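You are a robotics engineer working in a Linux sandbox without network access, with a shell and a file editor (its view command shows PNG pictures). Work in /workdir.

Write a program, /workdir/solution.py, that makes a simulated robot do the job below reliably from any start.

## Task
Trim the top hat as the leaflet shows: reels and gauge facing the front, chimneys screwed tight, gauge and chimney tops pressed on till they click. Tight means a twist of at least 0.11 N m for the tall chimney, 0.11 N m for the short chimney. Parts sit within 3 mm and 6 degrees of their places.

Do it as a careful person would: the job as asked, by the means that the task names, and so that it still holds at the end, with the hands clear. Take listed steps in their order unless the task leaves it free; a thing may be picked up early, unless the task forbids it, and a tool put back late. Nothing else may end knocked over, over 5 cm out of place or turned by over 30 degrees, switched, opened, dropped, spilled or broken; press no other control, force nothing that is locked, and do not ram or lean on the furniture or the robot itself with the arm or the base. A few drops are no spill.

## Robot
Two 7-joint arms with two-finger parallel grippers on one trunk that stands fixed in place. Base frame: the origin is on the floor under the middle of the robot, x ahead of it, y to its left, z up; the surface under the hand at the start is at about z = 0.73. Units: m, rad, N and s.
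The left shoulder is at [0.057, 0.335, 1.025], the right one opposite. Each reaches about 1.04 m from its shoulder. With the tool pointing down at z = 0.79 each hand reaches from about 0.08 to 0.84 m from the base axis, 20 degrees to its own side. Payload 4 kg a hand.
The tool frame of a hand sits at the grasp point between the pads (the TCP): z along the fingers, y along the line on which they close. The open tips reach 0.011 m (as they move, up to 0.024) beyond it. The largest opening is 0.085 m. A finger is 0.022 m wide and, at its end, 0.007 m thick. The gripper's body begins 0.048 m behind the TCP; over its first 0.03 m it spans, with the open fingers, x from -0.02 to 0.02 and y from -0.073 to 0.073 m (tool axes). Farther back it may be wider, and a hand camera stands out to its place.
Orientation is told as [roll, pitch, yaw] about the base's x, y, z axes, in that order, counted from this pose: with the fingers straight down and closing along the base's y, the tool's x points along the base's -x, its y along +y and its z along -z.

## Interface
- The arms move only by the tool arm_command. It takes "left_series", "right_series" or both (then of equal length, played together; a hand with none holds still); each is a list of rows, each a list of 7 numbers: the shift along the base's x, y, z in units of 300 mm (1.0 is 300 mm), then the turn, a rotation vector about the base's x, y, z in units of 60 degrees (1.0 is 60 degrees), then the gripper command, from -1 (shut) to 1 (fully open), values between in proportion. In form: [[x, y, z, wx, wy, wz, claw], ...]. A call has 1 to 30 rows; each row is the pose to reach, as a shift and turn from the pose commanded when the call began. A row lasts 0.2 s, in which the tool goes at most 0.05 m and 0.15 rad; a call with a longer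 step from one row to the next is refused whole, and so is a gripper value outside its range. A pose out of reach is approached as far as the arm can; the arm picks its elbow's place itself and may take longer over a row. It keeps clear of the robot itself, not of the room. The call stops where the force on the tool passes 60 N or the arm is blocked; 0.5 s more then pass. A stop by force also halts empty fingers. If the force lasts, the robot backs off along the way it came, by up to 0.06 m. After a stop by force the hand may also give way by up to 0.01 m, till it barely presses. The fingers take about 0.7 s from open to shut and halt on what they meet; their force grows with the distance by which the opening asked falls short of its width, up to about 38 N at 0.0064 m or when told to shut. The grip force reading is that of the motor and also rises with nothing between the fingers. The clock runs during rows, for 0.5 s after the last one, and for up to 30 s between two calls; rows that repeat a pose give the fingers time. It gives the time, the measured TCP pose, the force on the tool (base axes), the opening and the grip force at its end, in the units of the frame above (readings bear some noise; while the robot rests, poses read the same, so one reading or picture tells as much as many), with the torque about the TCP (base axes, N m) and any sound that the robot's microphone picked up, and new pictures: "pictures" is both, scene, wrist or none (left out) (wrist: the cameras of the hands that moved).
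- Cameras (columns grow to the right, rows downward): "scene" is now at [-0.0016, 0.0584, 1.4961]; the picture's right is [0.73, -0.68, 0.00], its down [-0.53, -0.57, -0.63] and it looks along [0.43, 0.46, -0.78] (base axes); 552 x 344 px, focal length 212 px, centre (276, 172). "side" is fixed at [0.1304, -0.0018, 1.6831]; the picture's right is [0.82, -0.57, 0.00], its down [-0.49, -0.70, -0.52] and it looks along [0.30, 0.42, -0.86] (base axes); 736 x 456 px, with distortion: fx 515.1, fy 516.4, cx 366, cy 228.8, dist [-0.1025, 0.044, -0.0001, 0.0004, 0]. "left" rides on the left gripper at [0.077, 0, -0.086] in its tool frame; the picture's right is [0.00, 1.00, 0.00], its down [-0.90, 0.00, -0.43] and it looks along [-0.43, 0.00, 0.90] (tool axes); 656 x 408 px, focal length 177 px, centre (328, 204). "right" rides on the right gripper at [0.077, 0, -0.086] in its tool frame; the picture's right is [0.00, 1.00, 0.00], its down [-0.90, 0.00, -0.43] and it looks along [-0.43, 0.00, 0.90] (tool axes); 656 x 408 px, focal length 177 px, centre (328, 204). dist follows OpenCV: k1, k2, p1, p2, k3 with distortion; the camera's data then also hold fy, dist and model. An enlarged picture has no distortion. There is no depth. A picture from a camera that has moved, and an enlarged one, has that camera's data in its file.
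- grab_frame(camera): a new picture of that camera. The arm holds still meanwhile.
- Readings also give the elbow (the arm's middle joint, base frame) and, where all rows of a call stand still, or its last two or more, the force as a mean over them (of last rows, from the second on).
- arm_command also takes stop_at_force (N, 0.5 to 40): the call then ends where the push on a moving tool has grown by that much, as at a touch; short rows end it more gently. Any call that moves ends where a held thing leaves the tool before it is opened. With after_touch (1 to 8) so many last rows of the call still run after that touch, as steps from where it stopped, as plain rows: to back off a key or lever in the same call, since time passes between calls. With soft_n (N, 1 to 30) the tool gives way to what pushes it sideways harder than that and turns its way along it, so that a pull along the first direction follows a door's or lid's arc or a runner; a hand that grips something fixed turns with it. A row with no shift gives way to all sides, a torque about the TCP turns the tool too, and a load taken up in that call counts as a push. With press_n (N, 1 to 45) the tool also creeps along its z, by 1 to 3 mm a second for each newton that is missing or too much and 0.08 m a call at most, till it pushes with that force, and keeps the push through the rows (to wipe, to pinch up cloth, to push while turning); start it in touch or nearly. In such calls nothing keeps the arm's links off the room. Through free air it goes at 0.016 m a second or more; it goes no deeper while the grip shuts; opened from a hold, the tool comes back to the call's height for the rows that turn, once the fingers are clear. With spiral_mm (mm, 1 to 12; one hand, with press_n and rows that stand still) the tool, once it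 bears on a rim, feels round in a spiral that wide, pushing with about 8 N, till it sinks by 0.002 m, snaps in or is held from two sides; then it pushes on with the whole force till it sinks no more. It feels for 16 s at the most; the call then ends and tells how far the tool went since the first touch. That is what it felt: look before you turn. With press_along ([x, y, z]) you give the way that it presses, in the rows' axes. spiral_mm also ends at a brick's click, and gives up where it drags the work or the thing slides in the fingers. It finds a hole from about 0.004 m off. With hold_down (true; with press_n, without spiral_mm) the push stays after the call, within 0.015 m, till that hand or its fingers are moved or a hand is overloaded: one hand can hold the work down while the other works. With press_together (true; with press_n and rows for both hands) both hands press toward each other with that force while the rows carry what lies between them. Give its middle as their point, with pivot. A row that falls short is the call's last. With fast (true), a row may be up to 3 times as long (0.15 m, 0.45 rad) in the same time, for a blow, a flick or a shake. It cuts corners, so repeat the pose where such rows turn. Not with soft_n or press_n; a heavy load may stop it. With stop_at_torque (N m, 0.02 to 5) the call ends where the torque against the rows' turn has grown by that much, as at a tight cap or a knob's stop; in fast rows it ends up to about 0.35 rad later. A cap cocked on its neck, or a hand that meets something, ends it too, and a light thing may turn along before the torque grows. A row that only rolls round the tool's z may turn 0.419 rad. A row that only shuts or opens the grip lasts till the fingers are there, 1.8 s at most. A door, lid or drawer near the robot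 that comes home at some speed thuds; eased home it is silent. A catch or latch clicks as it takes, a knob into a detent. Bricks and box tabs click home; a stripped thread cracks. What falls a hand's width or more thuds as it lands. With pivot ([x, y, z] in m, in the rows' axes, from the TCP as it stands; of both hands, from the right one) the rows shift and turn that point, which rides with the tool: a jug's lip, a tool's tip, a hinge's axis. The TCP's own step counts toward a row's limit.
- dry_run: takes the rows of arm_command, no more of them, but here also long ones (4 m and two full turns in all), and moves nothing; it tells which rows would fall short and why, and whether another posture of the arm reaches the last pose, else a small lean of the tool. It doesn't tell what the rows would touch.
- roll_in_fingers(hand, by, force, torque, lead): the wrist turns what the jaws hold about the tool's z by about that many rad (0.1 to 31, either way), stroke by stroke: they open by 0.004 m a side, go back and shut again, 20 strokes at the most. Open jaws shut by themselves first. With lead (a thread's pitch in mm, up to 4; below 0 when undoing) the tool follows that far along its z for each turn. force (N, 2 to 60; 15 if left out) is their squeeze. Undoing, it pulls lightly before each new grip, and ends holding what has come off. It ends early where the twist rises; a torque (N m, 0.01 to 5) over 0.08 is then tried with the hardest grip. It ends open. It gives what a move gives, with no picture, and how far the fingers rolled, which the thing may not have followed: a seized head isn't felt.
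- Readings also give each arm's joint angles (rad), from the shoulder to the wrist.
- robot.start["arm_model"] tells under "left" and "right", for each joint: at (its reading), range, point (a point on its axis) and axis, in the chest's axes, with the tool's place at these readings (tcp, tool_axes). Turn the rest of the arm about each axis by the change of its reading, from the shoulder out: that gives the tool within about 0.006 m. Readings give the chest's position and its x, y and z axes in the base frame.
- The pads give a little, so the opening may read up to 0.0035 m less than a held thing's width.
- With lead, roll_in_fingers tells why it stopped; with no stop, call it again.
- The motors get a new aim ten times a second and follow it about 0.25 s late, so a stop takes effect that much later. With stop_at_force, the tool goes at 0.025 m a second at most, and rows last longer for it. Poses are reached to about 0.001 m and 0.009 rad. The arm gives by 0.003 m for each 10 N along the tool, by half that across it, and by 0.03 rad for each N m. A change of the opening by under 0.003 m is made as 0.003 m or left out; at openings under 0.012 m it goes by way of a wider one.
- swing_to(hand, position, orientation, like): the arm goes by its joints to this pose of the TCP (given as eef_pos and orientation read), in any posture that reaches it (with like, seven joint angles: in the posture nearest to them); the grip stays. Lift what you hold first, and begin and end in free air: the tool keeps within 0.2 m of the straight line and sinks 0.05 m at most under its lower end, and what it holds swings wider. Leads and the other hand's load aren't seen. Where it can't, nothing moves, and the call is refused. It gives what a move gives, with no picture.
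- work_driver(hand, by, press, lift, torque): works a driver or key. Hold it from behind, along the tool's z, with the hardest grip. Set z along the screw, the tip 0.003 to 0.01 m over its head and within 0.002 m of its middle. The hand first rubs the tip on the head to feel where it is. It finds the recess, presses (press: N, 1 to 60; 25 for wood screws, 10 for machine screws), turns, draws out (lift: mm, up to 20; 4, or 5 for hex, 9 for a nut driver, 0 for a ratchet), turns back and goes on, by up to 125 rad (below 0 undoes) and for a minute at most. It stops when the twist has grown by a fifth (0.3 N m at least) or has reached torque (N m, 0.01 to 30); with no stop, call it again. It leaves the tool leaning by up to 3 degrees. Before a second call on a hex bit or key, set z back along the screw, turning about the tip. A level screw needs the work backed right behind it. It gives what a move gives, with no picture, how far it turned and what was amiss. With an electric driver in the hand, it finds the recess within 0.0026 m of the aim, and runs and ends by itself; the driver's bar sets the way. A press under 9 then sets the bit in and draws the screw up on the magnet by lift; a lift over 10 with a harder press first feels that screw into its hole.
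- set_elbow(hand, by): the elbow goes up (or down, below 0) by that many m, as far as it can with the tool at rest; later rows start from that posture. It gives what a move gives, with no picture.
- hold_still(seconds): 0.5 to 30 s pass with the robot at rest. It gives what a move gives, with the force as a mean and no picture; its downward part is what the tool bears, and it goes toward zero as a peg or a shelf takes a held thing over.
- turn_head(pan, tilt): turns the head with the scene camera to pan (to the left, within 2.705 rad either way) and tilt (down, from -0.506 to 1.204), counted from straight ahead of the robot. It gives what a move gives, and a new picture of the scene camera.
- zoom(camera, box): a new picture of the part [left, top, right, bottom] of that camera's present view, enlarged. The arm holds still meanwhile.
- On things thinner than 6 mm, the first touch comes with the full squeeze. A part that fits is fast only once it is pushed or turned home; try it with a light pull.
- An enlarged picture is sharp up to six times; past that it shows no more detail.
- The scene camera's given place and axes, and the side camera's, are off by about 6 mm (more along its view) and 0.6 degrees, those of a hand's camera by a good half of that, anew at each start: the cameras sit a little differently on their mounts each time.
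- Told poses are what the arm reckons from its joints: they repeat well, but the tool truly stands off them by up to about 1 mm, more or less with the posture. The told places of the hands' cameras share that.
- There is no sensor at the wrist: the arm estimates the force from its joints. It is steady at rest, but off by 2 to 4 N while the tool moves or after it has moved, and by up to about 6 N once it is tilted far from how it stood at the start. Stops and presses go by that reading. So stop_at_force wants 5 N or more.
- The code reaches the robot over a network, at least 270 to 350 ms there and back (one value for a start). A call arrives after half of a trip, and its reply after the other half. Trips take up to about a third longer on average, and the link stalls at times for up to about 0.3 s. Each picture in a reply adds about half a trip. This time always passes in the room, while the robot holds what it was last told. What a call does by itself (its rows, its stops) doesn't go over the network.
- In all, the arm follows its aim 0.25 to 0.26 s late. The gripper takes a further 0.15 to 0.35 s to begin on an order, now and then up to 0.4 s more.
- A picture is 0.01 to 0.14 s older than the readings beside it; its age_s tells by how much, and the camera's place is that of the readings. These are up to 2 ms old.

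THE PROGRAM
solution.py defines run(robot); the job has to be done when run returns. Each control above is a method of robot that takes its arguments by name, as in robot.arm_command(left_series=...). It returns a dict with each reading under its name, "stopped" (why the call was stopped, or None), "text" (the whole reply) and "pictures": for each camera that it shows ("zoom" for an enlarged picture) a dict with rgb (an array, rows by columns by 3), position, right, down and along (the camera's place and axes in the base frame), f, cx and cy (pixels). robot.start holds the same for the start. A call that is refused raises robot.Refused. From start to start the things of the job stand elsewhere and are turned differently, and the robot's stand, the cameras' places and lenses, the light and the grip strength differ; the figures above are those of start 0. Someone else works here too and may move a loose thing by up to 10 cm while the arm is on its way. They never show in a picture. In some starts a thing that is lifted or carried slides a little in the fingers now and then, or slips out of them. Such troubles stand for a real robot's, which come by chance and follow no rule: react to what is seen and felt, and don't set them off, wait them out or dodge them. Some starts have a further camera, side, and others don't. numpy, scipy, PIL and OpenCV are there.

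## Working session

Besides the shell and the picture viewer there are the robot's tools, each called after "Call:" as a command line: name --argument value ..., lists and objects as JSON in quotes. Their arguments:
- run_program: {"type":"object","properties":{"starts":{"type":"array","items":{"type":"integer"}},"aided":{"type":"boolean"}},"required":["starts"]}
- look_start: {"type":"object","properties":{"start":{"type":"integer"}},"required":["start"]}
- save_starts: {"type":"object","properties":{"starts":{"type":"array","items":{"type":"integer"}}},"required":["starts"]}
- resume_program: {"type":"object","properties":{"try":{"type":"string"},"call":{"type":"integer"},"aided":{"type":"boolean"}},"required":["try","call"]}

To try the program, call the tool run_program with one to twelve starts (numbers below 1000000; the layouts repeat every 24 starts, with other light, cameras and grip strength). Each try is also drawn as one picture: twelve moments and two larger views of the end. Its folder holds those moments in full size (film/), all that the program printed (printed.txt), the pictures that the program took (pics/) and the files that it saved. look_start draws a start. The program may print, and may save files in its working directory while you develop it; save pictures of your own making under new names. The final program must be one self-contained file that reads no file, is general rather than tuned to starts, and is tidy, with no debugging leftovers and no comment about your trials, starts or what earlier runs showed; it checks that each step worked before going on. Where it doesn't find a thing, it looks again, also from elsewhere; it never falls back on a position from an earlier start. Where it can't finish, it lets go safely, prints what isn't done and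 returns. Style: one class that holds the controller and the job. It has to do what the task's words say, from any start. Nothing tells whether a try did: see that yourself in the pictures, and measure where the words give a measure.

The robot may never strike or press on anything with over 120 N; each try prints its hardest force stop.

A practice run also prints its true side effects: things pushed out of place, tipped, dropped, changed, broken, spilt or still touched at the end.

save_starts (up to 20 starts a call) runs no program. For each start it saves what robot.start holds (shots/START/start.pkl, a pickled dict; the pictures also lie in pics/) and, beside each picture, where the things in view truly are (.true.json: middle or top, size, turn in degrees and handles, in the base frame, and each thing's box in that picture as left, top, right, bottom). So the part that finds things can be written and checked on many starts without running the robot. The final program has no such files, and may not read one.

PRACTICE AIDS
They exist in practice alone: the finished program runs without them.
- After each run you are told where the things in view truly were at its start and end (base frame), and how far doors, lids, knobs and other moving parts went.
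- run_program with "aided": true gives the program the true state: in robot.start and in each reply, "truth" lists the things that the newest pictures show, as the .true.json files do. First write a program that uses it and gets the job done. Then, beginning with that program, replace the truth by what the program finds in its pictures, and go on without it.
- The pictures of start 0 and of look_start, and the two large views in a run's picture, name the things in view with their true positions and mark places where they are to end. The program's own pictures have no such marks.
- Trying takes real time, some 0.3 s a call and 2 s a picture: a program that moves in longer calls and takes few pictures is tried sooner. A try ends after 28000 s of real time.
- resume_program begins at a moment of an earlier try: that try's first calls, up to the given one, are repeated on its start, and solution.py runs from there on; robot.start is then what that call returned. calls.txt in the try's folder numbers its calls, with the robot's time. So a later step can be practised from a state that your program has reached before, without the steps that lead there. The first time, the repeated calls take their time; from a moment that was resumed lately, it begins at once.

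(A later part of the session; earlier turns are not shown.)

```bash
cd /workdir; sed -n 1,420p src/s7_job.py
```

```text
# ---------------------------------------------------------------- the controller and the job

GAP = 5 * MM
PITCH, THREAD_TURNS = 1.25 * MM, 3.05
FEELING = [np.zeros(3)] * 2 + [1.6 * MM * polar(1, angle)[:3, 0] for angle in (0, 180, 60, 240, 120, 300)]
DOUBTFUL, SEEN, LIKELY, SURE = 0.33, 0.36, 0.47, 0.57


class Trouble(Exception):
    """A step didn't work out."""


class HatTrimmer:
    def __init__(self, robot):
        self.robot, self.reply = robot, robot.start
        self.lens = {hand: robot.start["pictures"][hand] for hand in SHOULDERS}
        self.mount = {hand: inverse(self.tool(hand)) @ camera_pose(self.lens[hand]) for hand in SHOULDERS}
        self.opening = {hand: self.width(hand) for hand in SHOULDERS}
        self.things, self.on_hat, self.calibrated, self.balked = {}, ["hat"], [], []
        self.hand, self.held, self.last_seen, self.home = None, None, {}, None
        self.turns, self.tight, self.mistakes = {}, [], []

    # ------------------------------------------------------------ moving

    def call(self, name, **arguments):
        try:
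            reply = getattr(self.robot, name)(**arguments)
        except self.robot.Refused as refusal:
            raise Trouble(f"the robot refused {name}: {refusal}") from None
        if "left_eef_pos" in reply:
            self.reply = reply
        return reply

    def tool(self, hand=None):
        hand = hand or self.hand
        pose = shift(self.reply[hand + "_eef_pos"])
        pose[:3, :3] = Rotation.from_euler("xyz", self.reply[hand + "_orientation"]).as_matrix()
        return pose @ FINGERS_DOWN

    def width(self, hand=None):
        return self.reply[(hand or self.hand) + "_gripper_width"]

    def spin(self):
        joint = self.reply[self.hand + "_joint angles"][6] * SIDES[self.hand]
        return joint + wrap(arm_state(self.hand, self.tool())[2] - joint)

    def swivel(self):
        """How far the elbow is swung outward from its highest place."""
        _, middle, up, aside = elbow_circle(self.hand, self.tool())
        elbow = self.reply[self.hand + "_elbow"] - SHOULDERS[self.hand] - middle
        return np.arctan2(elbow @ aside, elbow @ up)

    def mind_elbow(self, roll=0.0):
        """Keeps the elbow swung out, which keeps the wrist bent; rolling the hand will drag it along."""
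        drift, swivel = 0.25 * roll * SIDES[self.hand], self.swivel()
        up = elbow_circle(self.hand, self.tool())[2]
        if swivel > 0 and up[2] > 0.1 and not 18 * DEG < swivel + drift < 85 * DEG:
            wanted = np.clip(SWIVEL - 0.6 * drift, 20 * DEG, 85 * DEG)
            self.call("set_elbow", hand=self.hand, by=round(up[2] * (np.cos(wanted) - np.cos(swivel)), 4))

    def play(self, poses, **options):
        """Runs the tool through poses 0.2 s apart; tells whether it got to the last one."""
        claw = float(np.clip(self.opening[self.hand] / 0.0425 - 1, -1, 1))
        for first in range(0, len(poses), 30):
            steps = [difference(self.tool(), pose) for pose in poses[first:first + 30]]
            rows = [[*(move / 0.3), *(spin / 60 / DEG), claw] for move, spin in steps]
            reply = self.call("arm_command", **{self.hand + "_series": np.round(rows, 6).tolist()}, **options)
            if self.held and self.width() < max(self.held.width - 6 * MM, 0.3 * self.held.width):
                self.lose_hold()
            if reply["stopped"] or "out of reach" in reply["text"]:
                return False
        return True

    def move(self, goal, speed=0.15, **options):
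        return self.play(paced([self.tool(), goal], speed, 0.6), **options)

    def grip(self, opening):
        self.opening[self.hand] = opening
        self.play([self.tool()])
        return self.width()

    def lose_hold(self):
        name, self.held = self.held.name, None
        self.forget(name, self.tool()[:3, 3])
        raise Trouble(f"the {name} slipped out of the fingers")

    def body(self):
        """Points on the hand and on what it holds, in the tool's frame."""
        if self.held:
            load = apply(self.held.pose, self.things[self.held.name].shape.points)
            return np.concatenate([hand_points(round(self.held.width / MM), 8 * MM), load])
        return hand_points(round(max(self.opening[self.hand], self.width()) / MM), 8 * MM)

    def slack(self, path, points, solids):
        """By how much a path keeps the room it should; it may be tighter near its ends."""
        ends = [clearance(apply(pose, points), solids) for pose in (path[0], path[-1])]
        along = np.cumsum([0] + [np.linalg.norm(a[:3, 3] - b[:3, 3]) for a, b in zip(path, path[1:])])
        wanted = np.minimum(*(end - 0.3 * abs(end) + 0.08 * way for end, way in zip(ends, (along, along[-1] - along))))
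        return min(clearance(apply(pose, points), solids, 0.012) - min(want, 0.012) for pose, want in zip(path, wanted))

    def travel(self, goal):
        """Goes to a pose by the lowest path that is clear of everything known."""
        start, points, solids = self.tool(), self.body(), self.solids(self.held and self.held.name)
        best = (-np.inf, None)
        for level in max(start[2, 3], goal[2, 3]) + np.array([-1, 0, 0.02, 0.045, 0.075, 0.11, 0.15, 0.2, 0.26]):
            a, b = (within_reach(self.hand, raised(p, level - p[2, 3])) if level > p[2, 3] else p for p in (start, goal))
            path = line(start, a)[:-1] + arc(self.hand, a, b, self.spin()) + line(b, goal)[1:]
            best = max(best, (self.slack(path, points, solids), path), key=lambda pair: pair[0])
            if best[0] >= 0:
                break
        if best[0] < -8 * MM:
            raise Trouble("no clear way for the hand")
        self.mind_elbow(arm_state(self.hand, goal)[2] - self.spin())
        arrived = self.play(paced(best[1], 0.2, 0.66))
        self.mind_elbow()
        if not arrived and not (self.near(goal, 0.04, 0.5) and self.move(goal)):
            self.balked.append(goal)
            raise Trouble("the arm didn't get to its goal")

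    def near(self, pose, length, angle):
        move, spin = difference(self.tool(), pose)
        return np.linalg.norm(move) < length and np.linalg.norm(spin) < angle

    def well_posed(self):
        return self.swivel() > 10 * DEG and self.reply[self.hand + "_joint angles"][1] > 0.1

    def park(self):
        """Takes the hand aside, in the posture from which all of the table is in reach."""
        spot = shift(SHOULDERS[self.hand] * (1, 1.5, 1) + (0.25, 0, 0.08)) @ FINGERS_DOWN
        pose = with_spin(self.hand, spot, np.clip(self.spin(), -1.5, 1.5))
        if not self.near(pose, 0.02, 0.2) and (self.well_posed() or self.tool()[2, 3] < 1.0):
            self.travel(pose)
        if not self.well_posed():
            angles = Rotation.from_matrix((with_spin(self.hand, spot, 0.0) @ FINGERS_DOWN)[:3, :3]).as_euler("xyz")
            self.call("swing_to", hand=self.hand, position=spot[:3, 3].tolist(), orientation=angles.tolist(), like=PARKED)

    def use(self, hand):
        """Makes a hand the working one, with the other out of its way."""
        if hand != self.hand:
            self.hand = next(other for other in SHOULDERS if other != hand)
            self.park()
            self.hand = hand
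        if not self.well_posed():
            self.park()

    # ------------------------------------------------------------ what is where

    def note(self, name, kind, pose, entry=0.0):
        self.things[name] = Record(shape=kind, pose=pose, entry=entry)

    def forget(self, name, point):
        del self.things[name]
        self.last_seen[name] = point

    def solids(self, *without):
        if "board" not in self.things:
            return [box((-2000, 2000), (-2000, 2000), (0, 1000))]
        return [solid for name, thing in self.things.items() if name not in without
                for solid in placed(thing.shape.solids, thing.pose)]

    def update(self, name, pose):
        """Takes a new pose for a thing; all that is on the hat moves as one."""
        step = pose @ inverse(self.things[name].pose)
        for other in self.on_hat if name in self.on_hat else [name]:
            self.things[other].pose = step @ self.things[other].pose

    def where(self, place):
        return self.things[place.carrier].pose @ place.pose

    def nearest_hand(self, point):
        return min(self.calibrated or SHOULDERS,
                   key=lambda hand: np.linalg.norm(SHOULDERS[hand] - point) - 0.12 * (hand == self.hand))

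    # ------------------------------------------------------------ looking

    def picture(self, points, margin):
        """An enlarged picture by the working hand's camera that takes in the points."""
        lens, mount = self.lens[self.hand], self.mount[self.hand]
        q = apply(inverse(self.tool() @ mount), np.reshape(points, (-1, 3)))
        depth = np.maximum(q[:, 2:], 0.05)
        size = np.array(lens["rgb"].shape[1::-1])
        low, high = (np.clip((lens["cx"], lens["cy"]) + lens["f"] * (q[:, :2] + side * margin) / depth, 0, size)
                     for side in (-1, 1))
        low, high = low.min(0), high.max(0)
        half = size / 2 * np.clip(np.max((high - low) / size), 0.22, 0.9)
        middle = np.clip((low + high) / 2, half, size - half)
        reply = self.call("zoom", camera=self.hand, box=np.round([*(middle - half), *(middle + half)], 1).tolist())
        screens = placed(hand_solids(round(self.width() / MM)), self.tool())
        return make_view(reply["pictures"]["zoom"], self.tool() @ mount, screens)

    def view_from(self, eye, spots, radius=0.05):
        """Brings the camera as near to `eye` as the arm allows, with the spots and what is round them in view."""
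        poses, points, solids = ATTITUDES.copy(), self.body(), self.solids()
        marks = np.concatenate([spot + grid(radius, radius) for spot in np.reshape(spots, (-1, 3))])
        for _ in range(14):
            poses[:, :3, 3] = eye - poses[:, :3, :3] @ CAMERA[:3, 3]
            rays = unit(marks - eye) @ (poses @ CAMERA)[:, :3, :3]
            across, down = (np.arctan2(rays[..., k], rays[..., 2]) / DEG for k in (0, 1))
            outside = np.maximum(np.maximum(abs(across) - 50, abs(down + 17) - 25), 0)
            cost = (strain(self.hand, poses) + np.minimum(outside, 20).mean(1) / 2
                    + 0.3 * abs(arm_state(self.hand, poses)[2] - self.spin()))
            for k in np.argsort(cost)[:12]:
                if cost[k] < 7 and clearance(apply(poses[k], points), solids, 0.03) >= 0.025:
                    return self.travel(poses[k].copy())
            level = (eye - SHOULDERS[self.hand]) * (1, 1, 0)
            eye = eye + unit(level) * np.clip(0.45 - np.linalg.norm(level), -0.03, 0.03) + 0.01 * Z
        raise Trouble("no place to look from")

    def toward_arm(self, point, angle=0.0):
        return apply(turn(Z * angle), unit((SHOULDERS[self.hand] - point) * (1, 1, 0)))

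    def find_hat(self):
        """Picks out likely hats in wide pictures and lets a hand's camera confirm one."""
        pictures = list(self.robot.start["pictures"].items())
        pictures = [picture for name, picture in pictures if name != "side"]
        for pan in (None, 0.0, 0.7, -0.7):
            if pan is not None:
                pictures = list(self.call("turn_head", pan=pan, tilt=0.9)["pictures"].values())
            for pose in likely_hats([make_view(picture, camera_pose(picture)) for picture in pictures]):
                top = apply(pose, 0.09 * Z)
                self.use(self.nearest_hand(top))
                self.view_from(top + 0.12 * self.toward_arm(top) + 0.3 * Z, top, 0.13)
                views = [self.picture(top, 0.13)]
                pose, _ = track(views, HAT.solids[:3], [pose], 0.04, 3 * MM, LYING_FLAT)
                poses = [pose @ at(0, 0, 0, yaw) for yaw in range(0, 360, 3)]
                pose, studs = track(views, HAT.solids[3:], poses, 3 * MM, MM, LYING_FLAT)
                pose, share = fit_pose(views, HAT.solids, pose, LYING_FLAT)
                if min(share, studs) > SEEN:
                    self.note("hat", HAT, pose)
                    self.note("board", BOARD, pose)
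                    return
        raise Trouble("the hat is nowhere to be seen")

    def calibrate(self):
        """Finds how the hand's camera truly sits, from the crown seen with the wrist turned three ways."""
        hat, views, tools = self.things["hat"].pose, [], []
        top = apply(hat, 0.09 * Z)
        azimuth = np.arctan2(*self.toward_arm(top)[1::-1])
        for spin in np.array([-2.0, 0.0, 2.0]) * (1 if self.spin() < 0 else -1):
            poses = [with_spin(self.hand, backed(shift(top) @ leaning(lean * DEG, azimuth, 0), 0.09), spin)
                     for lean in range(0, 50, 5)]
            poses = [pose for pose in poses if arm_state(self.hand, pose)[0] < 0.7
                     and clearance(apply(pose, self.body()), self.solids()) > 0.012]
            if poses:
                self.travel(poses[0])
                views.append(self.picture(top, 0.1))
                tools.append(self.tool())
        mount = self.mount[self.hand]
        step, share = fit_edges(views, HAT.solids, lambda x: (nudge(hat, x[:6]), [t @ nudge(mount, x[6:]) for t in tools]),
                                [*LYING_FLAT, *[4 * MM] * 3, *[0.5 * DEG] * 3], reaches=(20, 14, 9, 6, 4, 2.5, 1.5, 1.5))
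        if len(views) > 1 and share > SEEN:
            self.mount[self.hand] = nudge(mount, step[6:])
            self.update("hat", nudge(hat, step[:6]))
            self.calibrated.append(self.hand)

    def find_card(self):
        """Finds the leaflet, which stands behind the hat and in the arms' way."""
        hat = self.things["hat"].pose
        poses = [hat @ at(x, y, -9, yaw) for x in range(-200, 201, 100) for y in (200, 300) for yaw in range(-18, 19, 3)]
        for aside in (0, 0.15, -0.15):
            self.view_from(apply(hat, (aside, -0.1, 0.38)), apply(hat, (0, 0.2, 0.05)), 0.1)
            view = self.picture(apply(hat, (0, 0.25, 0.12)), 0.3)
            pose, share = track([view], CARD.solids[:1], poses, 0.055, 0.005, 2 * LYING_FLAT, self.solids("board"))
            if share > SEEN:
                return self.note("leaflet", CARD, pose)
        raise Trouble("the leaflet can't be made out")

    def look_over(self, eyes, spots):
        """Pictures of spots on the table from over other spots."""
        views = []
        self.use(self.nearest_hand(np.mean(spots, 0)))
        for eye in eyes:
            near = [spot for spot in spots if np.linalg.norm(spot - eye) < 0.34]
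            self.view_from(eye + 0.3 * Z, near, 0.08)
            views += [self.picture(spot, 0.14) for spot in near]
        return views

    def look_closely(self, spot):
        views = []
        self.use(self.nearest_hand(spot))
        for angle in (-1.2, 1.2):
            self.view_from(spot + 0.1 * self.toward_arm(spot, angle) + 0.22 * Z, spot)
            views.append(self.picture(spot + 0.02 * Z, 0.08))
        return views

    def floor(self, points):
        """The height of what lies under the points."""
        floors = [("board", 0), ("hat", 0), ("hat", 2)] + [("plate", 0)] * ("plate" in self.on_hat)
        height = np.full(len(points), TABLE)
        for name, index in floors:
            solid, = placed(self.things[name].shape.solids[index:index + 1], self.things[name].pose)
            level = np.column_stack([points[:, :2], np.full(len(points), solid.middle[2])])
            height = np.where(distance(solid, level) < 0, solid.frame[2, 3] + solid.z[1], height)
        return height

    def is_free(self, kind, pose, standing):
        """Whether a part seen at that pose would be clear of all that is known, and not an old mistake."""
        middle = apply(pose, kind.mark)
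        others = self.solids(*(name for name in KIT if standing and KIT[name] is kind.holder))
        return (clearance(apply(pose, kind.points), others) > -4 * MM
                and clearance(middle[None], self.solids("board", "hat")) > 5 * MM
                and not any(kind is old and np.linalg.norm(middle - point) < 0.008 for old, point in self.mistakes))

    def missing(self, kind=None):
        return [name for name in KIT if name not in self.things and (kind is None or KIT[name] is kind)]

    def accept(self, views, sightings, least):
        """Adds missing things from the best of the sightings."""
        for share, kind, pose, standing in sorted(sightings, key=lambda sighting: -sighting[0]):
            names = self.missing(kind)
            if share > least and names and self.is_free(kind, pose, standing):
                name = reel_name(views, pose, self.solids("board")) if kind is REEL else names[0]
                if name in names:
                    self.note(name, kind, pose, kind.holder.solids[0].z[1] if standing else 0.0)
                    if standing and clearance(pose[None, :3, 3], self.solids(name, "board")) > 8 * MM:
                        for holder in self.missing(kind.holder)[:1]:
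                            self.note(holder, kind.holder, pose)

    def identify(self, views, spots, radius, least):
        """Adds the missing things that the pictures show round the spots; returns the doubtful sightings."""
        if self.missing(BAND):
            self.accept(views, band_sightings(views, spots, self.solids("board")), LIKELY)
        points = np.unique(np.round(np.concatenate([spot + grid(radius, 0.004) for spot in spots]) / 0.004), axis=0) * 0.004
        points[:, 2] = self.floor(points)
        points = points[np.min([distance(solid, points + 0.012 * Z) for solid in self.solids("board")], 0) > 0.005]
        sightings = []
        for finder, most, ways in ((busy_spots, 24, [False]), (busy_spots, 12, [False]), (busy_spots, 8, [True]),
                                   (gleaming_spots, 4, [False, True])):
            for mark, lying in itertools.product(finder(views, points, self.solids("board"), most), ways):
                kinds = {id(KIT[name]): KIT[name] for name in self.missing()
                         if name != "band" and (name == "ball") == (finder is gleaming_spots)}
                if kinds and clearance(mark[None] + 0.012 * Z, self.solids("board", "hat")) > 0.006:
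                    found = [self.settle(*sighting) for sighting in
                             part_sightings(views, kinds.values(), mark, lying, self.solids("board"))]
                    self.accept(views, [sighting for sighting in found if len(sighting[1].grasps)], SURE)
                    sightings += found
        self.accept(views, sightings, least)
        return sorted((sighting for sighting in sightings if sighting[0] > DOUBTFUL), key=lambda sighting: -sighting[0])

    def settle(self, share, kind, pose, standing):
        """A sighting, with its pose set flat on what lies under it if it is nearly so."""
        flat = flat_pose(*pose[:2, 3], self.floor(pose[None, :3, 3])[0], heading(pose))
        if tilt(pose) < 2.5 * DEG and abs(flat[2, 3] - pose[2, 3]) < 4 * MM:
            pose = flat
        return share, kind, pose, standing

    def look_into(self, doubts):
        """Takes a closer look where a part may have been seen."""
        tried = []
        for _, kind, pose, standing in doubts:
            spot = apply(pose, kind.mark) * (1, 1, 0) + BOARD_TOP * Z
            if (self.missing(kind) and self.is_free(kind, pose, standing) and len(tried) < 6
                    and all(np.linalg.norm(spot - other) > 0.03 for other in tried)):
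                tried.append(spot)
                self.identify(self.look_closely(spot), [spot], 0.04, LIKELY)

    def survey(self, names):
        """Looks for parts where they were last seen, then all over the table."""
        board = self.things["board"].pose
        rounds = [[apply(board, np.array([(x, y, 0) for x, y in marks]) * MM) for marks in pair] for pair in SURVEY]
        for name in names:
            if name in self.last_seen:
                spot = self.last_seen[name] * (1, 1, 0) + BOARD_TOP * Z
                rounds.insert(0, ([spot + polar(120, angle)[:3, 3] for angle in (60, 180, 300)], [spot]))
        for eyes, spots in rounds:
            self.look_into(self.identify(self.look_over(eyes, spots), spots, 0.15, SURE))
            if all(name in self.things for name in names):
                return
        raise Trouble("not seen anywhere: " + ", ".join(name for name in names if name not in self.things))

    def locate(self, name, view, radius=0.012, swing=5 * DEG, about=None):
        """Finds a thing anew near its known pose; tells whether it is there."""
        thing, step = self.things[name], 1.5 * MM
        upright = tilt(thing.pose) < 1 * DEG
        swing = 0.0 if upright and thing.shape.fold > 2 else swing
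        about = apply(thing.pose, thing.shape.mark) if about is None else about
        screens = self.solids(name, "board", self.held and self.held.name)
        if self.held:
            screens += placed(self.things[self.held.name].shape.solids, self.tool() @ self.held.pose)
        pose, share = track([view], thing.shape.solids, turned(thing.pose, about, swing, thing.shape.solids, step),
                            radius, step, LYING_FLAT if upright else LYING_ANYHOW, screens)
        if share > SEEN:
            self.update(name, flat_pose(*pose[:2, 3], thing.pose[2, 3], heading(pose)) if upright else pose)
        return share > SEEN

    def look_at(self, name, margin=0.02):
        thing = self.things[name]
        return self.picture(apply(thing.pose, thing.shape.points), margin)

    def look_in_hand(self):
        """Measures how the held part sits in the fingers."""
        held, kind = self.held, self.things[self.held.name].shape
        view = self.picture(apply(self.tool() @ held.pose, kind.points), 0.012)
        view.camera, view.screens = self.mount[self.hand], hand_solids(round(self.width() / MM))
        poses = turned(held.pose, held.handle, 20 * DEG, kind.solids, 1.5 * MM, Y)
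        slid, loose = track([view], kind.solids, poses, 0.014, 1.5 * MM,
                            [3 * MM, 0.4 * MM, 3 * MM, 2 * DEG, 5 * DEG, 2 * DEG], axis=Y)
        kept, tight = fit_pose([view], kind.solids, held.pose,
                               [0.4 * MM, 0.3 * MM, 0.4 * MM, 0.5 * DEG, 0.5 * DEG, 0.5 * DEG])
        if max(loose, tight) > SEEN:
            held.pose = kept if tight > loose - 0.04 else slid

    # ------------------------------------------------------------ planning

    def ease(self, hand, kind, pose, entry):
        """What each grasp of a part at that pose costs the arm; infinite if it is out of reach."""
        tools = pose @ kind.grasps
        cost = strain(hand, tools) + kind.costs[:, None] + 0.4 * (hand != self.hand) + 4 * (hand not in self.calibrated)
        cost += 0.3 * (strain(hand, raised(tools, entry + 0.02)) + strain(hand, backed(tools, 0.06)))
        cost[abs(tools[..., 2, 1]) > 0.3] = np.inf
        floor = apply(pose, kind.points)[:, 2].min()
        for width in np.unique(kind.widths):
            these = kind.widths == width
            lowest = np.min(tools[these][..., 2, :3] @ hand_corners(round((width + 2 * GAP) / MM)).T, -1)
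            cost[these] += np.where(lowest + tools[these][..., 2, 3] > floor + 1.5 * MM, 0, np.inf)
        for failed in self.balked:
            alike = np.einsum("...ij,ij->...", tools[..., :3, :3], failed[:3, :3]) > 2.85
            cost[alike & (np.linalg.norm(tools[..., :3, 3] - failed[:3, 3], axis=-1) < 0.1)] += 6
        return cost
```

```bash
cd /workdir; sed -n 420,820p src/s7_job.py
```

```text
    def crowding(self, kind, pose, entry, tool, width, others):
        """What the lack of room costs a hand that comes to a part along its fingers and lifts it."""
        points = hand_points(round((width + 2 * GAP) / MM), 4 * MM)
        with_part = others + placed(kind.solids, pose)
        room = 7 * MM
        ways = [(backed(tool, length), with_part) for length in (0, 0.015, 0.035, 0.06)]
        for way, solids in ways + [(raised(tool, height), others) for height in np.arange(0.02, entry + 0.02, 0.02)]:
            room = clearance(apply(way, points), solids, room)
            if room < 1.2 * MM:
                return np.inf
        return (max(4.5 * MM - room, 0) / (2.5 * MM)) ** 2

    def stops(self, name):
        """Places where a part may be put down to be taken anew."""
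        thing, board = self.things[name], self.things["board"].pose
        kind, others = thing.shape, self.solids(name, "board")
        size = max(np.linalg.norm(apply(rest, kind.points)[:, :2], axis=1).max() for rest in kind.rests)
        spots = np.array([(x, y, 12) for x in range(-380, 381, 20) for y in range(-120, 121, 20)]) * MM
        spots = spots[np.all(abs(spots[:, :2]) < (0.43, 0.165) - 0.7 * size, 1)]
        room = np.min([distance(solid, apply(board, spots)) for solid in others], 0) - size
        chosen = set()
        for hand, wish in itertools.product(SHOULDERS, (0.0, 1.0)):
            away = abs(np.linalg.norm((apply(board, spots) - SHOULDERS[hand])[:, :2], axis=1) - 0.48)
            way = np.linalg.norm(apply(board, spots) - thing.pose[:3, 3], axis=1)
            chosen.add(np.argmin(np.where(room > 0.01, away + wish * way - 3 * np.minimum(room, 0.05), np.inf)))
        places = [seat(kind, "board", shift(*spots[k, :2], 0) @ at(0, 0, 0, yaw) @ rest, 0)
                  for k in chosen if room[k] > 0.01 for rest in kind.rests
                  for yaw in range(0, 1 if kind.fold > 2 and tilt(rest) < DEG else 360, 15 if kind.fold == 1 else 30)]
        for holder, stand in self.things.items():
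            if stand.shape is kind.holder and clearance(apply(stand.pose, [0.03 * Z]), self.solids(name, holder)) > 5 * MM:
                places += [seat(kind, holder, at(0, 0, 0, yaw), stand.shape.solids[0].z[1] / MM)
                           for yaw in range(0, 360 // kind.fold, 15)]
        return places

    def route(self, name, places):
        """The first move of the cheapest way to bring a part to places[0], by way of the other places."""
        thing, hands, others = self.things[name], list(SHOULDERS), self.solids(name)
        kind = thing.shape
        nodes = [(thing.pose, thing.entry)] + [(self.where(place), place.entry) for place in places]
        cost = np.array([[self.ease(hand, kind, *node) for hand in hands] for node in nodes], np.float32)
        cost[1, [hand not in self.calibrated for hand in hands]] = cost[1, :, ~kind.lifts] = np.inf
        checked, best = np.zeros(cost.shape, bool), cost.min(-1)
        while chain := cheapest_chain(best.reshape(len(nodes), -1)):
            grips = [(node, *np.unravel_index(hold, best.shape[1:])) for start, end, hold in chain for node in (start, end)]
            grips = [(*grip, cost[grip].argmin()) for grip in grips]
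            unchecked = [grip for grip in grips if not checked[grip]]
            if not unchecked:
                (_, hand, k, twin), (end, _, _, end_twin) = grips[:2]
                return Record(hand=hands[hand], grasp=kind.grasps[k, twin], width=kind.widths[k], place=places[end - 1],
                              goal=nodes[end][0] @ kind.grasps[k, end_twin])
            for grip in unchecked:
                node, _, k, twin = grip
                extra = self.crowding(kind, *nodes[node], nodes[node][0] @ kind.grasps[k, twin], kind.widths[k], others)
                cost[node, :, k, twin] += extra
                checked[node, :, k, twin] = True
                best[node, :, k] = cost[node, :, k].min(-1)
                if extra > 0:
                    break
        return None

    def plan(self, name):
        move = self.route(name, [LEAFLET[name]]) or self.route(name, [LEAFLET[name], *self.stops(name)])
        if not move:
            raise Trouble(f"no way to bring the {name} to its place")
        return move

    # ------------------------------------------------------------ handling

    def standoff(self, kind, grasp):
        """How far back along the fingers the hand is clear of a part."""
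        q = apply(inverse(grasp), kind.points)
        return np.clip(0.04 - q[np.hypot(q[:, 0], q[:, 1]) < 0.03, 2].min(), 0.035, 0.09)

    def take_hold(self, name, hand, grasp, width):
        """Looks at a part from close by and shuts the fingers on it; False if it has been moved."""
        thing = self.things[name]
        self.use(hand)
        self.opening[hand] = width + 2 * GAP
        planned, standoff = thing.pose @ grasp, self.standoff(thing.shape, grasp)
        self.travel(within_reach(hand, backed(planned, standoff)))
        if not self.locate(name, self.look_at(name, 0.03), 0.025, 15 * DEG):
            if name not in self.on_hat:
                self.mistakes.append((thing.shape, apply(thing.pose, thing.shape.mark)))
                self.forget(name, planned[:3, 3])
            raise Trouble(f"the {name} isn't where it was")
        tool = thing.pose @ grasp
        move, spin = difference(planned, tool)
        if np.linalg.norm(move) > 6 * MM or np.linalg.norm(spin) > 6 * DEG:
            return False
        self.move(within_reach(hand, backed(tool, standoff - 0.008)))
        self.move(tool, 0.05, stop_at_force=12)
        if self.near(tool, 2.5 * MM, 0.05):
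            felt = self.grip(0)
            if max(width - 4 * MM, 0.3 * width) < felt < width + 2.5 * MM:
                return True
        self.let_go(width, standoff)
        raise Trouble(f"the fingers didn't get hold of the {name}")

    def let_go(self, width, standoff):
        self.held = None
        self.grip(width + 2 * GAP)
        self.move(within_reach(self.hand, backed(self.tool(), standoff)), 0.1)

    def pick(self, name, move):
        if not self.take_hold(name, move.hand, move.grasp, move.width):
            return False
        thing = self.things[name]
        pose = inverse(self.tool()) @ thing.pose
        pose[1, 3] = inverse(move.grasp)[1, 3]
        self.held = Record(name=name, pose=pose, width=move.width, handle=12 * MM * Z)
        self.move(raised(self.tool(), thing.entry + 0.012), 0.06)
        return True

    def drag(self, name, move, pose, landmark):
        """Slides a thing over the board to a pose, and looks at the landmark to see where it has got to."""
        if not self.take_hold(name, move.hand, move.grasp, move.width):
            return
        thing, others = self.things[name], self.solids(name, "board", *self.on_hat * (name in self.on_hat))
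        grasp, rim = inverse(thing.pose) @ self.tool(), thing.shape.points
        corner = shift((pose - thing.pose)[:3, 3]) @ thing.pose
        ways = [line(thing.pose, pose), line(thing.pose, corner)[:-1] + line(corner, pose)]
        way = max(ways, key=lambda way: min(self.slack(way, rim, others), 0))
        if self.slack(way, rim, others) > -8 * MM:
            self.play(paced([self.tool()] + [raised(step @ grasp, MM) for step in way], 0.05, 0.3), stop_at_force=15)
            reached = self.tool() @ inverse(grasp)
            self.update(name, flat_pose(*reached[:2, 3], pose[2, 3], heading(reached)))
        self.let_go(move.width, self.standoff(thing.shape, grasp))
        self.locate(landmark, self.look_at(landmark, 0.03), 0.015, 15 * DEG)

    def goal(self, place, like):
        """The tool's pose that puts the held part at its place, turned much like the one given."""
        held, pose, others = self.held, self.where(place), self.solids(self.held.name)
        tools = pose @ place.shape.twins @ inverse(held.pose)
        cost = strain(self.hand, tools) + [8 * np.linalg.norm(difference(like, tool)[1]) for tool in tools]
        points = hand_points(round(held.width / MM) + 4, 4 * MM)
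        for k in np.argsort(cost):
            if np.isfinite(cost[k]) and clearance(apply(tools[k], points), others) > 0:
                return tools[k]
        raise Trouble(f"the {held.name} sits badly in the fingers")

    def take_aim(self, place, goal):
        """Hovers where the camera sees the place past the held part, and measures both."""
        carrier, points, others = self.things[place.carrier], self.body(), self.solids(self.held.name)
        target = self.where(place)
        reach = np.hypot(*place.shape.points[:, :2].T).max() + 0.012
        marks = skin([solid for solid in placed(carrier.shape.solids, carrier.pose) if solid.stuff], 4 * MM)
        marks = marks[(np.hypot(*(marks - target[:3, 3])[:, :2].T) < reach) & (marks[:, 2] > target[2, 3])]
        load = hand_solids(round(self.held.width / MM)) + placed(place.shape.solids, self.held.pose)

        def merit(pose):
            free = np.isfinite(strain(self.hand, pose)) and clearance(apply(pose, points), others) > 0.008
            covered = hidden(placed(load, pose), marks, (pose @ CAMERA)[:3, 3]).mean() if len(marks) else 0
            return 5 * free - covered - 3 * np.linalg.norm(pose[:3, 3] - goal[:3, 3])

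        shifts = [np.zeros(3)] + [polar(r, angle)[:3, 3] for r in (25, 50, 80) for angle in range(0, 360, 45)]
        self.travel(max((within_reach(self.hand, shift(way + (place.entry + height) * Z) @ goal)
                         for way in shifts for height in (0.02, 0.04)), key=merit))
        self.look_in_hand()
        if place.carrier != "board":
            view = self.picture(marks, 0.05)
            if not self.locate(place.carrier, view):
                raise Trouble(f"the {place.carrier} isn't where it was")

    def put(self, place, goal):
        """Slides the held part onto its place, feeling round if it lands beside it."""
        for attempt, offset in enumerate(FEELING):
            if attempt in (0, 1, 5):
                self.take_aim(place, self.goal(place, goal))
            goal = shift(offset) @ self.goal(place, goal)
            above = raised(goal, place.entry + 6 * MM)
            self.travel(above)
            self.move(raised(goal, -1.5 * MM), 0.02, stop_at_force=7)
            if not place.entry or self.tool()[2, 3] - goal[2, 3] < max(0.3 * place.entry, 7.5 * MM * bool(place.joint)):
                return goal
            self.move(raised(above, 4 * MM), 0.06)
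        raise Trouble(f"the {self.held.name} won't go onto its place")

    def heard(self, word):
        return word in self.reply["text"]

    def press(self, goal):
        """Pushes the held part down, harder each time, till it clicks."""
        for force in (8, 8, 8, 8, 8):
            if self.heard("click"):
                return
            self.move(raised(self.tool(), -0.006), 0.008, stop_at_force=force)

    def check(self, name):
        """Looks whether a part that was let go sits at its place; if so it now belongs to the hat."""
        place, thing = LEAFLET[name], self.things[name]
        view = self.look_at(name, 0.04)
        self.locate(place.carrier, view, 0.006, 3 * DEG)
        target = self.where(place)
        poses = [raised(target, height) for height in np.arange(0, place.entry + 0.004, 0.004)]
        pose, share = track([view], thing.shape.solids, poses, 0.006, 1.5 * MM, LYING_ANYHOW, self.solids(name, "board"))
        if share < SEEN:
            self.forget(name, target[:3, 3])
            raise Trouble(f"the {name} isn't on the hat")
        thing.pose, thing.entry = pose, place.entry
        off, twist = pose[:3, 3] - target[:3, 3], wrap(heading(pose) - heading(target)) * (thing.shape.fold <= 2)
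        if np.hypot(*off[:2]) > 4 * MM or off[2] > (8 if place.joint == "screw" else 4) * MM or abs(twist) > 4 * DEG:
            raise Trouble(f"the {name} doesn't sit right")
        thing.pose = flat_pose(*pose[:2, 3], target[2, 3], heading(pose)) if thing.shape.fold == 1 else target
        if place.joint == "screw":
            thing.pose, self.turns[name] = raised(target, PITCH * THREAD_TURNS), 0.0
        self.on_hat.append(name)

    def strokes(self, name):
        """The hand, first grasp, width and sweep of the best clockwise strokes round a chimney."""
        kind, pose, others = self.things[name].shape, self.where(LEAFLET[name]), self.solids(name)
        cost = np.array([self.ease(hand, kind, pose, 0.0) for hand in self.calibrated])
        checked = np.zeros(cost.shape[1:], bool)
        while True:
            sums = np.cumsum([np.roll(cost, k, -1) for k in range(15)], 0)
            merit = np.array([sums[count] / (count + 1) + 12 / count for count in range(3, 15)])
            if np.isinf(merit.min()):
                raise Trouble(f"no room to turn the {name}")
            count, hand, k, first = np.unravel_index(merit.argmin(), merit.shape)
            twins = (first - np.arange(count + 4)) % kind.fold
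            if checked[k, twins].all():
                return self.calibrated[hand], kind.grasps[k, first], kind.widths[k], (count + 3) * 2 * np.pi / kind.fold
            for twin in twins[~checked[k, twins]]:
                cost[:, k, twin] += self.crowding(kind, pose, 0.0, pose @ kind.grasps[k, twin], kind.widths[k], others)
                checked[k, twin] = True

    def hat_turn(self, axis):
        """Looks how far the hat has turned clockwise round a stud since it was last seen."""
        before = heading(self.things["hat"].pose)
        if not self.locate("plate", self.look_at("plate", 0.03), 0.006, 50 * DEG, axis):
            raise Trouble("the plate can't be made out")
        return wrap(before - heading(self.things["hat"].pose))

    def screw(self, name):
        """Screws a chimney down till the whole hat turns with it, then on against a light press.

        The hat's own friction on the board takes more than the twist asked for, and the press adds to it.
        """
        thing = self.things[name]
        hand, grasp, width, sweep = self.strokes(name)
        if not self.take_hold(name, hand, grasp, width):
            return
        start, axis, dragged = thing.pose @ grasp, thing.pose[:3, 3], 0.0

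        def stroke(angle, sink):
            return [raised(turn(-Z * angle * share, axis) @ start, -sink * share)
                    for share in np.linspace(0, 1, int(angle / 0.1) + 2)]

        while dragged < 5 * DEG:
            if self.turns[name] > THREAD_TURNS + 2:
                self.let_go(width, self.standoff(thing.shape, grasp))
                raise Trouble(f"the {name} doesn't get tight")
            angle = np.clip((THREAD_TURNS - 0.15 - self.turns[name]) * 2 * np.pi, 30 * DEG, sweep)
            sink = PITCH * np.clip(THREAD_TURNS - self.turns[name], 0, angle / (2 * np.pi))
            self.play(paced(stroke(angle, sink), 0.2, 0.66))
            self.turns[name] += angle / (2 * np.pi)
            self.grip(width + 2 * GAP)
            start, thing.pose = raised(start, -sink), raised(thing.pose, -sink)
            if self.turns[name] > THREAD_TURNS - 0.5:
                dragged += self.hat_turn(axis)
            self.play(paced(stroke(angle, 0)[::-1], 0.2, 0.66))
            self.mind_elbow(angle / 2)
            self.grip(0)
        start = raised(start, -2 * MM)
        self.move(start, 0.02)
        self.play(paced(stroke(35 * DEG, 0), 0.2, 0.5))
        self.let_go(width, self.standoff(thing.shape, grasp))
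        self.hat_turn(axis)
        thing.pose = self.where(LEAFLET[name])
        self.tight.append(name)

    def working_pose(self):
        """The hat's pose nearest to its home at which the places that are still empty are in reach."""
        hat, loose = self.things["hat"].pose, self.solids("board", *self.on_hat)
        places = [place for name, place in LEAFLET.items() if name not in self.on_hat]
        way = unit((SHOULDERS[self.nearest_hand(hat[:3, 3])] - hat[:3, 3]) * (1, 1, 0))
        brim = skin(HAT.solids[:1], 0.01)

        def burden(length, yaw):
            pose = shift(way * length) @ self.home @ at(0, 0, 0, yaw)
            step, others = pose @ inverse(hat), self.solids(*self.on_hat)
            others += placed([solid for name in self.on_hat for solid in
                              placed(self.things[name].shape.solids, self.things[name].pose)], step)
            if length and clearance(apply(pose, brim), loose) < 5 * MM:
                return np.inf, pose
            worst = max(self.easiest(place.shape, step @ self.where(place), place.entry, others) for place in places)
            return worst + 40 * length + yaw / 12, pose

        return min(itertools.starmap(burden, itertools.product((0, 0.02, 0.04), (0, 12, 24))), key=lambda pair: pair[0])[1]

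    def easiest(self, kind, pose, entry, others):
        """The least that it costs to hold a part at a pose."""
        cost = np.min([self.ease(hand, kind, pose, entry) for hand in self.calibrated], 0)
        least = np.inf
        for k, twin in zip(*np.unravel_index(np.argsort(cost, None), cost.shape)):
            if cost[k, twin] >= least:
                break
            tool = pose @ kind.grasps[k, twin]
            least = min(least, cost[k, twin] + self.crowding(kind, pose, entry, tool, kind.widths[k], others))
        return least

    def hat_is_at(self, pose):
        move, spin = difference(self.things["hat"].pose, pose)
        return np.linalg.norm(move) < 0.01 and np.linalg.norm(spin) < 4 * DEG

    def slide_hat(self, pose, name):
        """Slides the hat to a pose by one of the parts that are fast on it."""
        if self.hat_is_at(pose):
            return
        thing, others = self.things[name], self.solids(name)
        kind, step = thing.shape, pose @ inverse(self.things["hat"].pose)
        cost = np.array([self.ease(hand, kind, thing.pose, 0) + self.ease(hand, kind, step @ thing.pose, 0)
                         for hand in self.calibrated])
        for hand, k, twin in zip(*np.unravel_index(np.argsort(cost, None), cost.shape)):
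            grasp, width = kind.grasps[k, twin], kind.widths[k]
            if np.isinf(cost[hand, k, twin]):
                raise Trouble("no way to slide the hat")
            if self.crowding(kind, thing.pose, 0, thing.pose @ grasp, width, others) < 0.5:
                break
        self.drag(name, Record(hand=self.calibrated[hand], grasp=grasp, width=width), step @ thing.pose, "plate")

    # ------------------------------------------------------------ the job

    def put_away(self):
        """Sets down whatever is still held, where there is room."""
        held = self.held
        thing = self.things[held.name]
        for place in sorted(self.stops(held.name), key=lambda place: tilt(place.pose)):
            try:
                goal = self.goal(place, self.tool())
            except Trouble:
                continue
            self.put(place, goal)
            thing.pose, thing.entry = self.where(place), place.entry
            break
        self.let_go(held.width, self.standoff(thing.shape, inverse(held.pose)))

    def bring(self, name):
        """Makes one move with a part: to its place, or to a stop on the way there."""
        if name not in self.things:
            self.survey([name])
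        move = self.plan(name)
        if move.place.carrier == "board" and not self.things[name].shape.lifts.all():
            return self.drag(name, move, self.where(move.place), name)
        if not self.pick(name, move):
            return
        goal = self.put(move.place, move.goal)
        if move.place.joint == "click":
            self.press(goal)
        thing, grasp = self.things[name], inverse(self.held.pose)
        thing.pose, thing.entry = self.where(move.place), move.place.entry
        self.let_go(move.width, self.standoff(thing.shape, grasp))
        if move.place is LEAFLET[name]:
            self.check(name)

    def persist(self, step, done, tries):
        """Repeats a step till it is done, recovering from what goes wrong."""
        reason = "it took too many tries"
        for _ in range(tries):
            if done():
                return
            try:
                if self.held:
                    self.put_away()
                step()
            except Trouble as trouble:
                reason = str(trouble)
        if not done():
            raise Trouble(reason)

    def get_ready(self):
        self.find_hat()
        for hand in sorted(SHOULDERS, key=lambda hand: hand != self.hand):
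            if hand == self.hand or np.linalg.norm(self.things["hat"].pose[:2, 3] - SHOULDERS[hand][:2]) < 0.87:
                self.use(hand)
                self.calibrate()
            if "leaflet" not in self.things:
                self.find_card()
        self.things["board"].pose = self.things["hat"].pose
        self.survey(list(LEAFLET))

    def run(self):
        self.get_ready()
        for name, place in LEAFLET.items():
            self.persist(lambda: self.bring(name), lambda: name in self.on_hat, 10)
            if name == "plate":
                self.home = self.things["hat"].pose
            if place.joint == "screw":
                self.persist(lambda: self.screw(name), lambda: name in self.tight, 4)
            if name == "ball":
                pose = self.working_pose()
                self.persist(lambda: self.slide_hat(pose, "plate"), lambda: self.hat_is_at(pose), 3)
        self.persist(lambda: self.slide_hat(self.home, "short chimney"), lambda: self.hat_is_at(self.home), 3)
        self.park()


def run(robot):
    HatTrimmer(robot).run()
```

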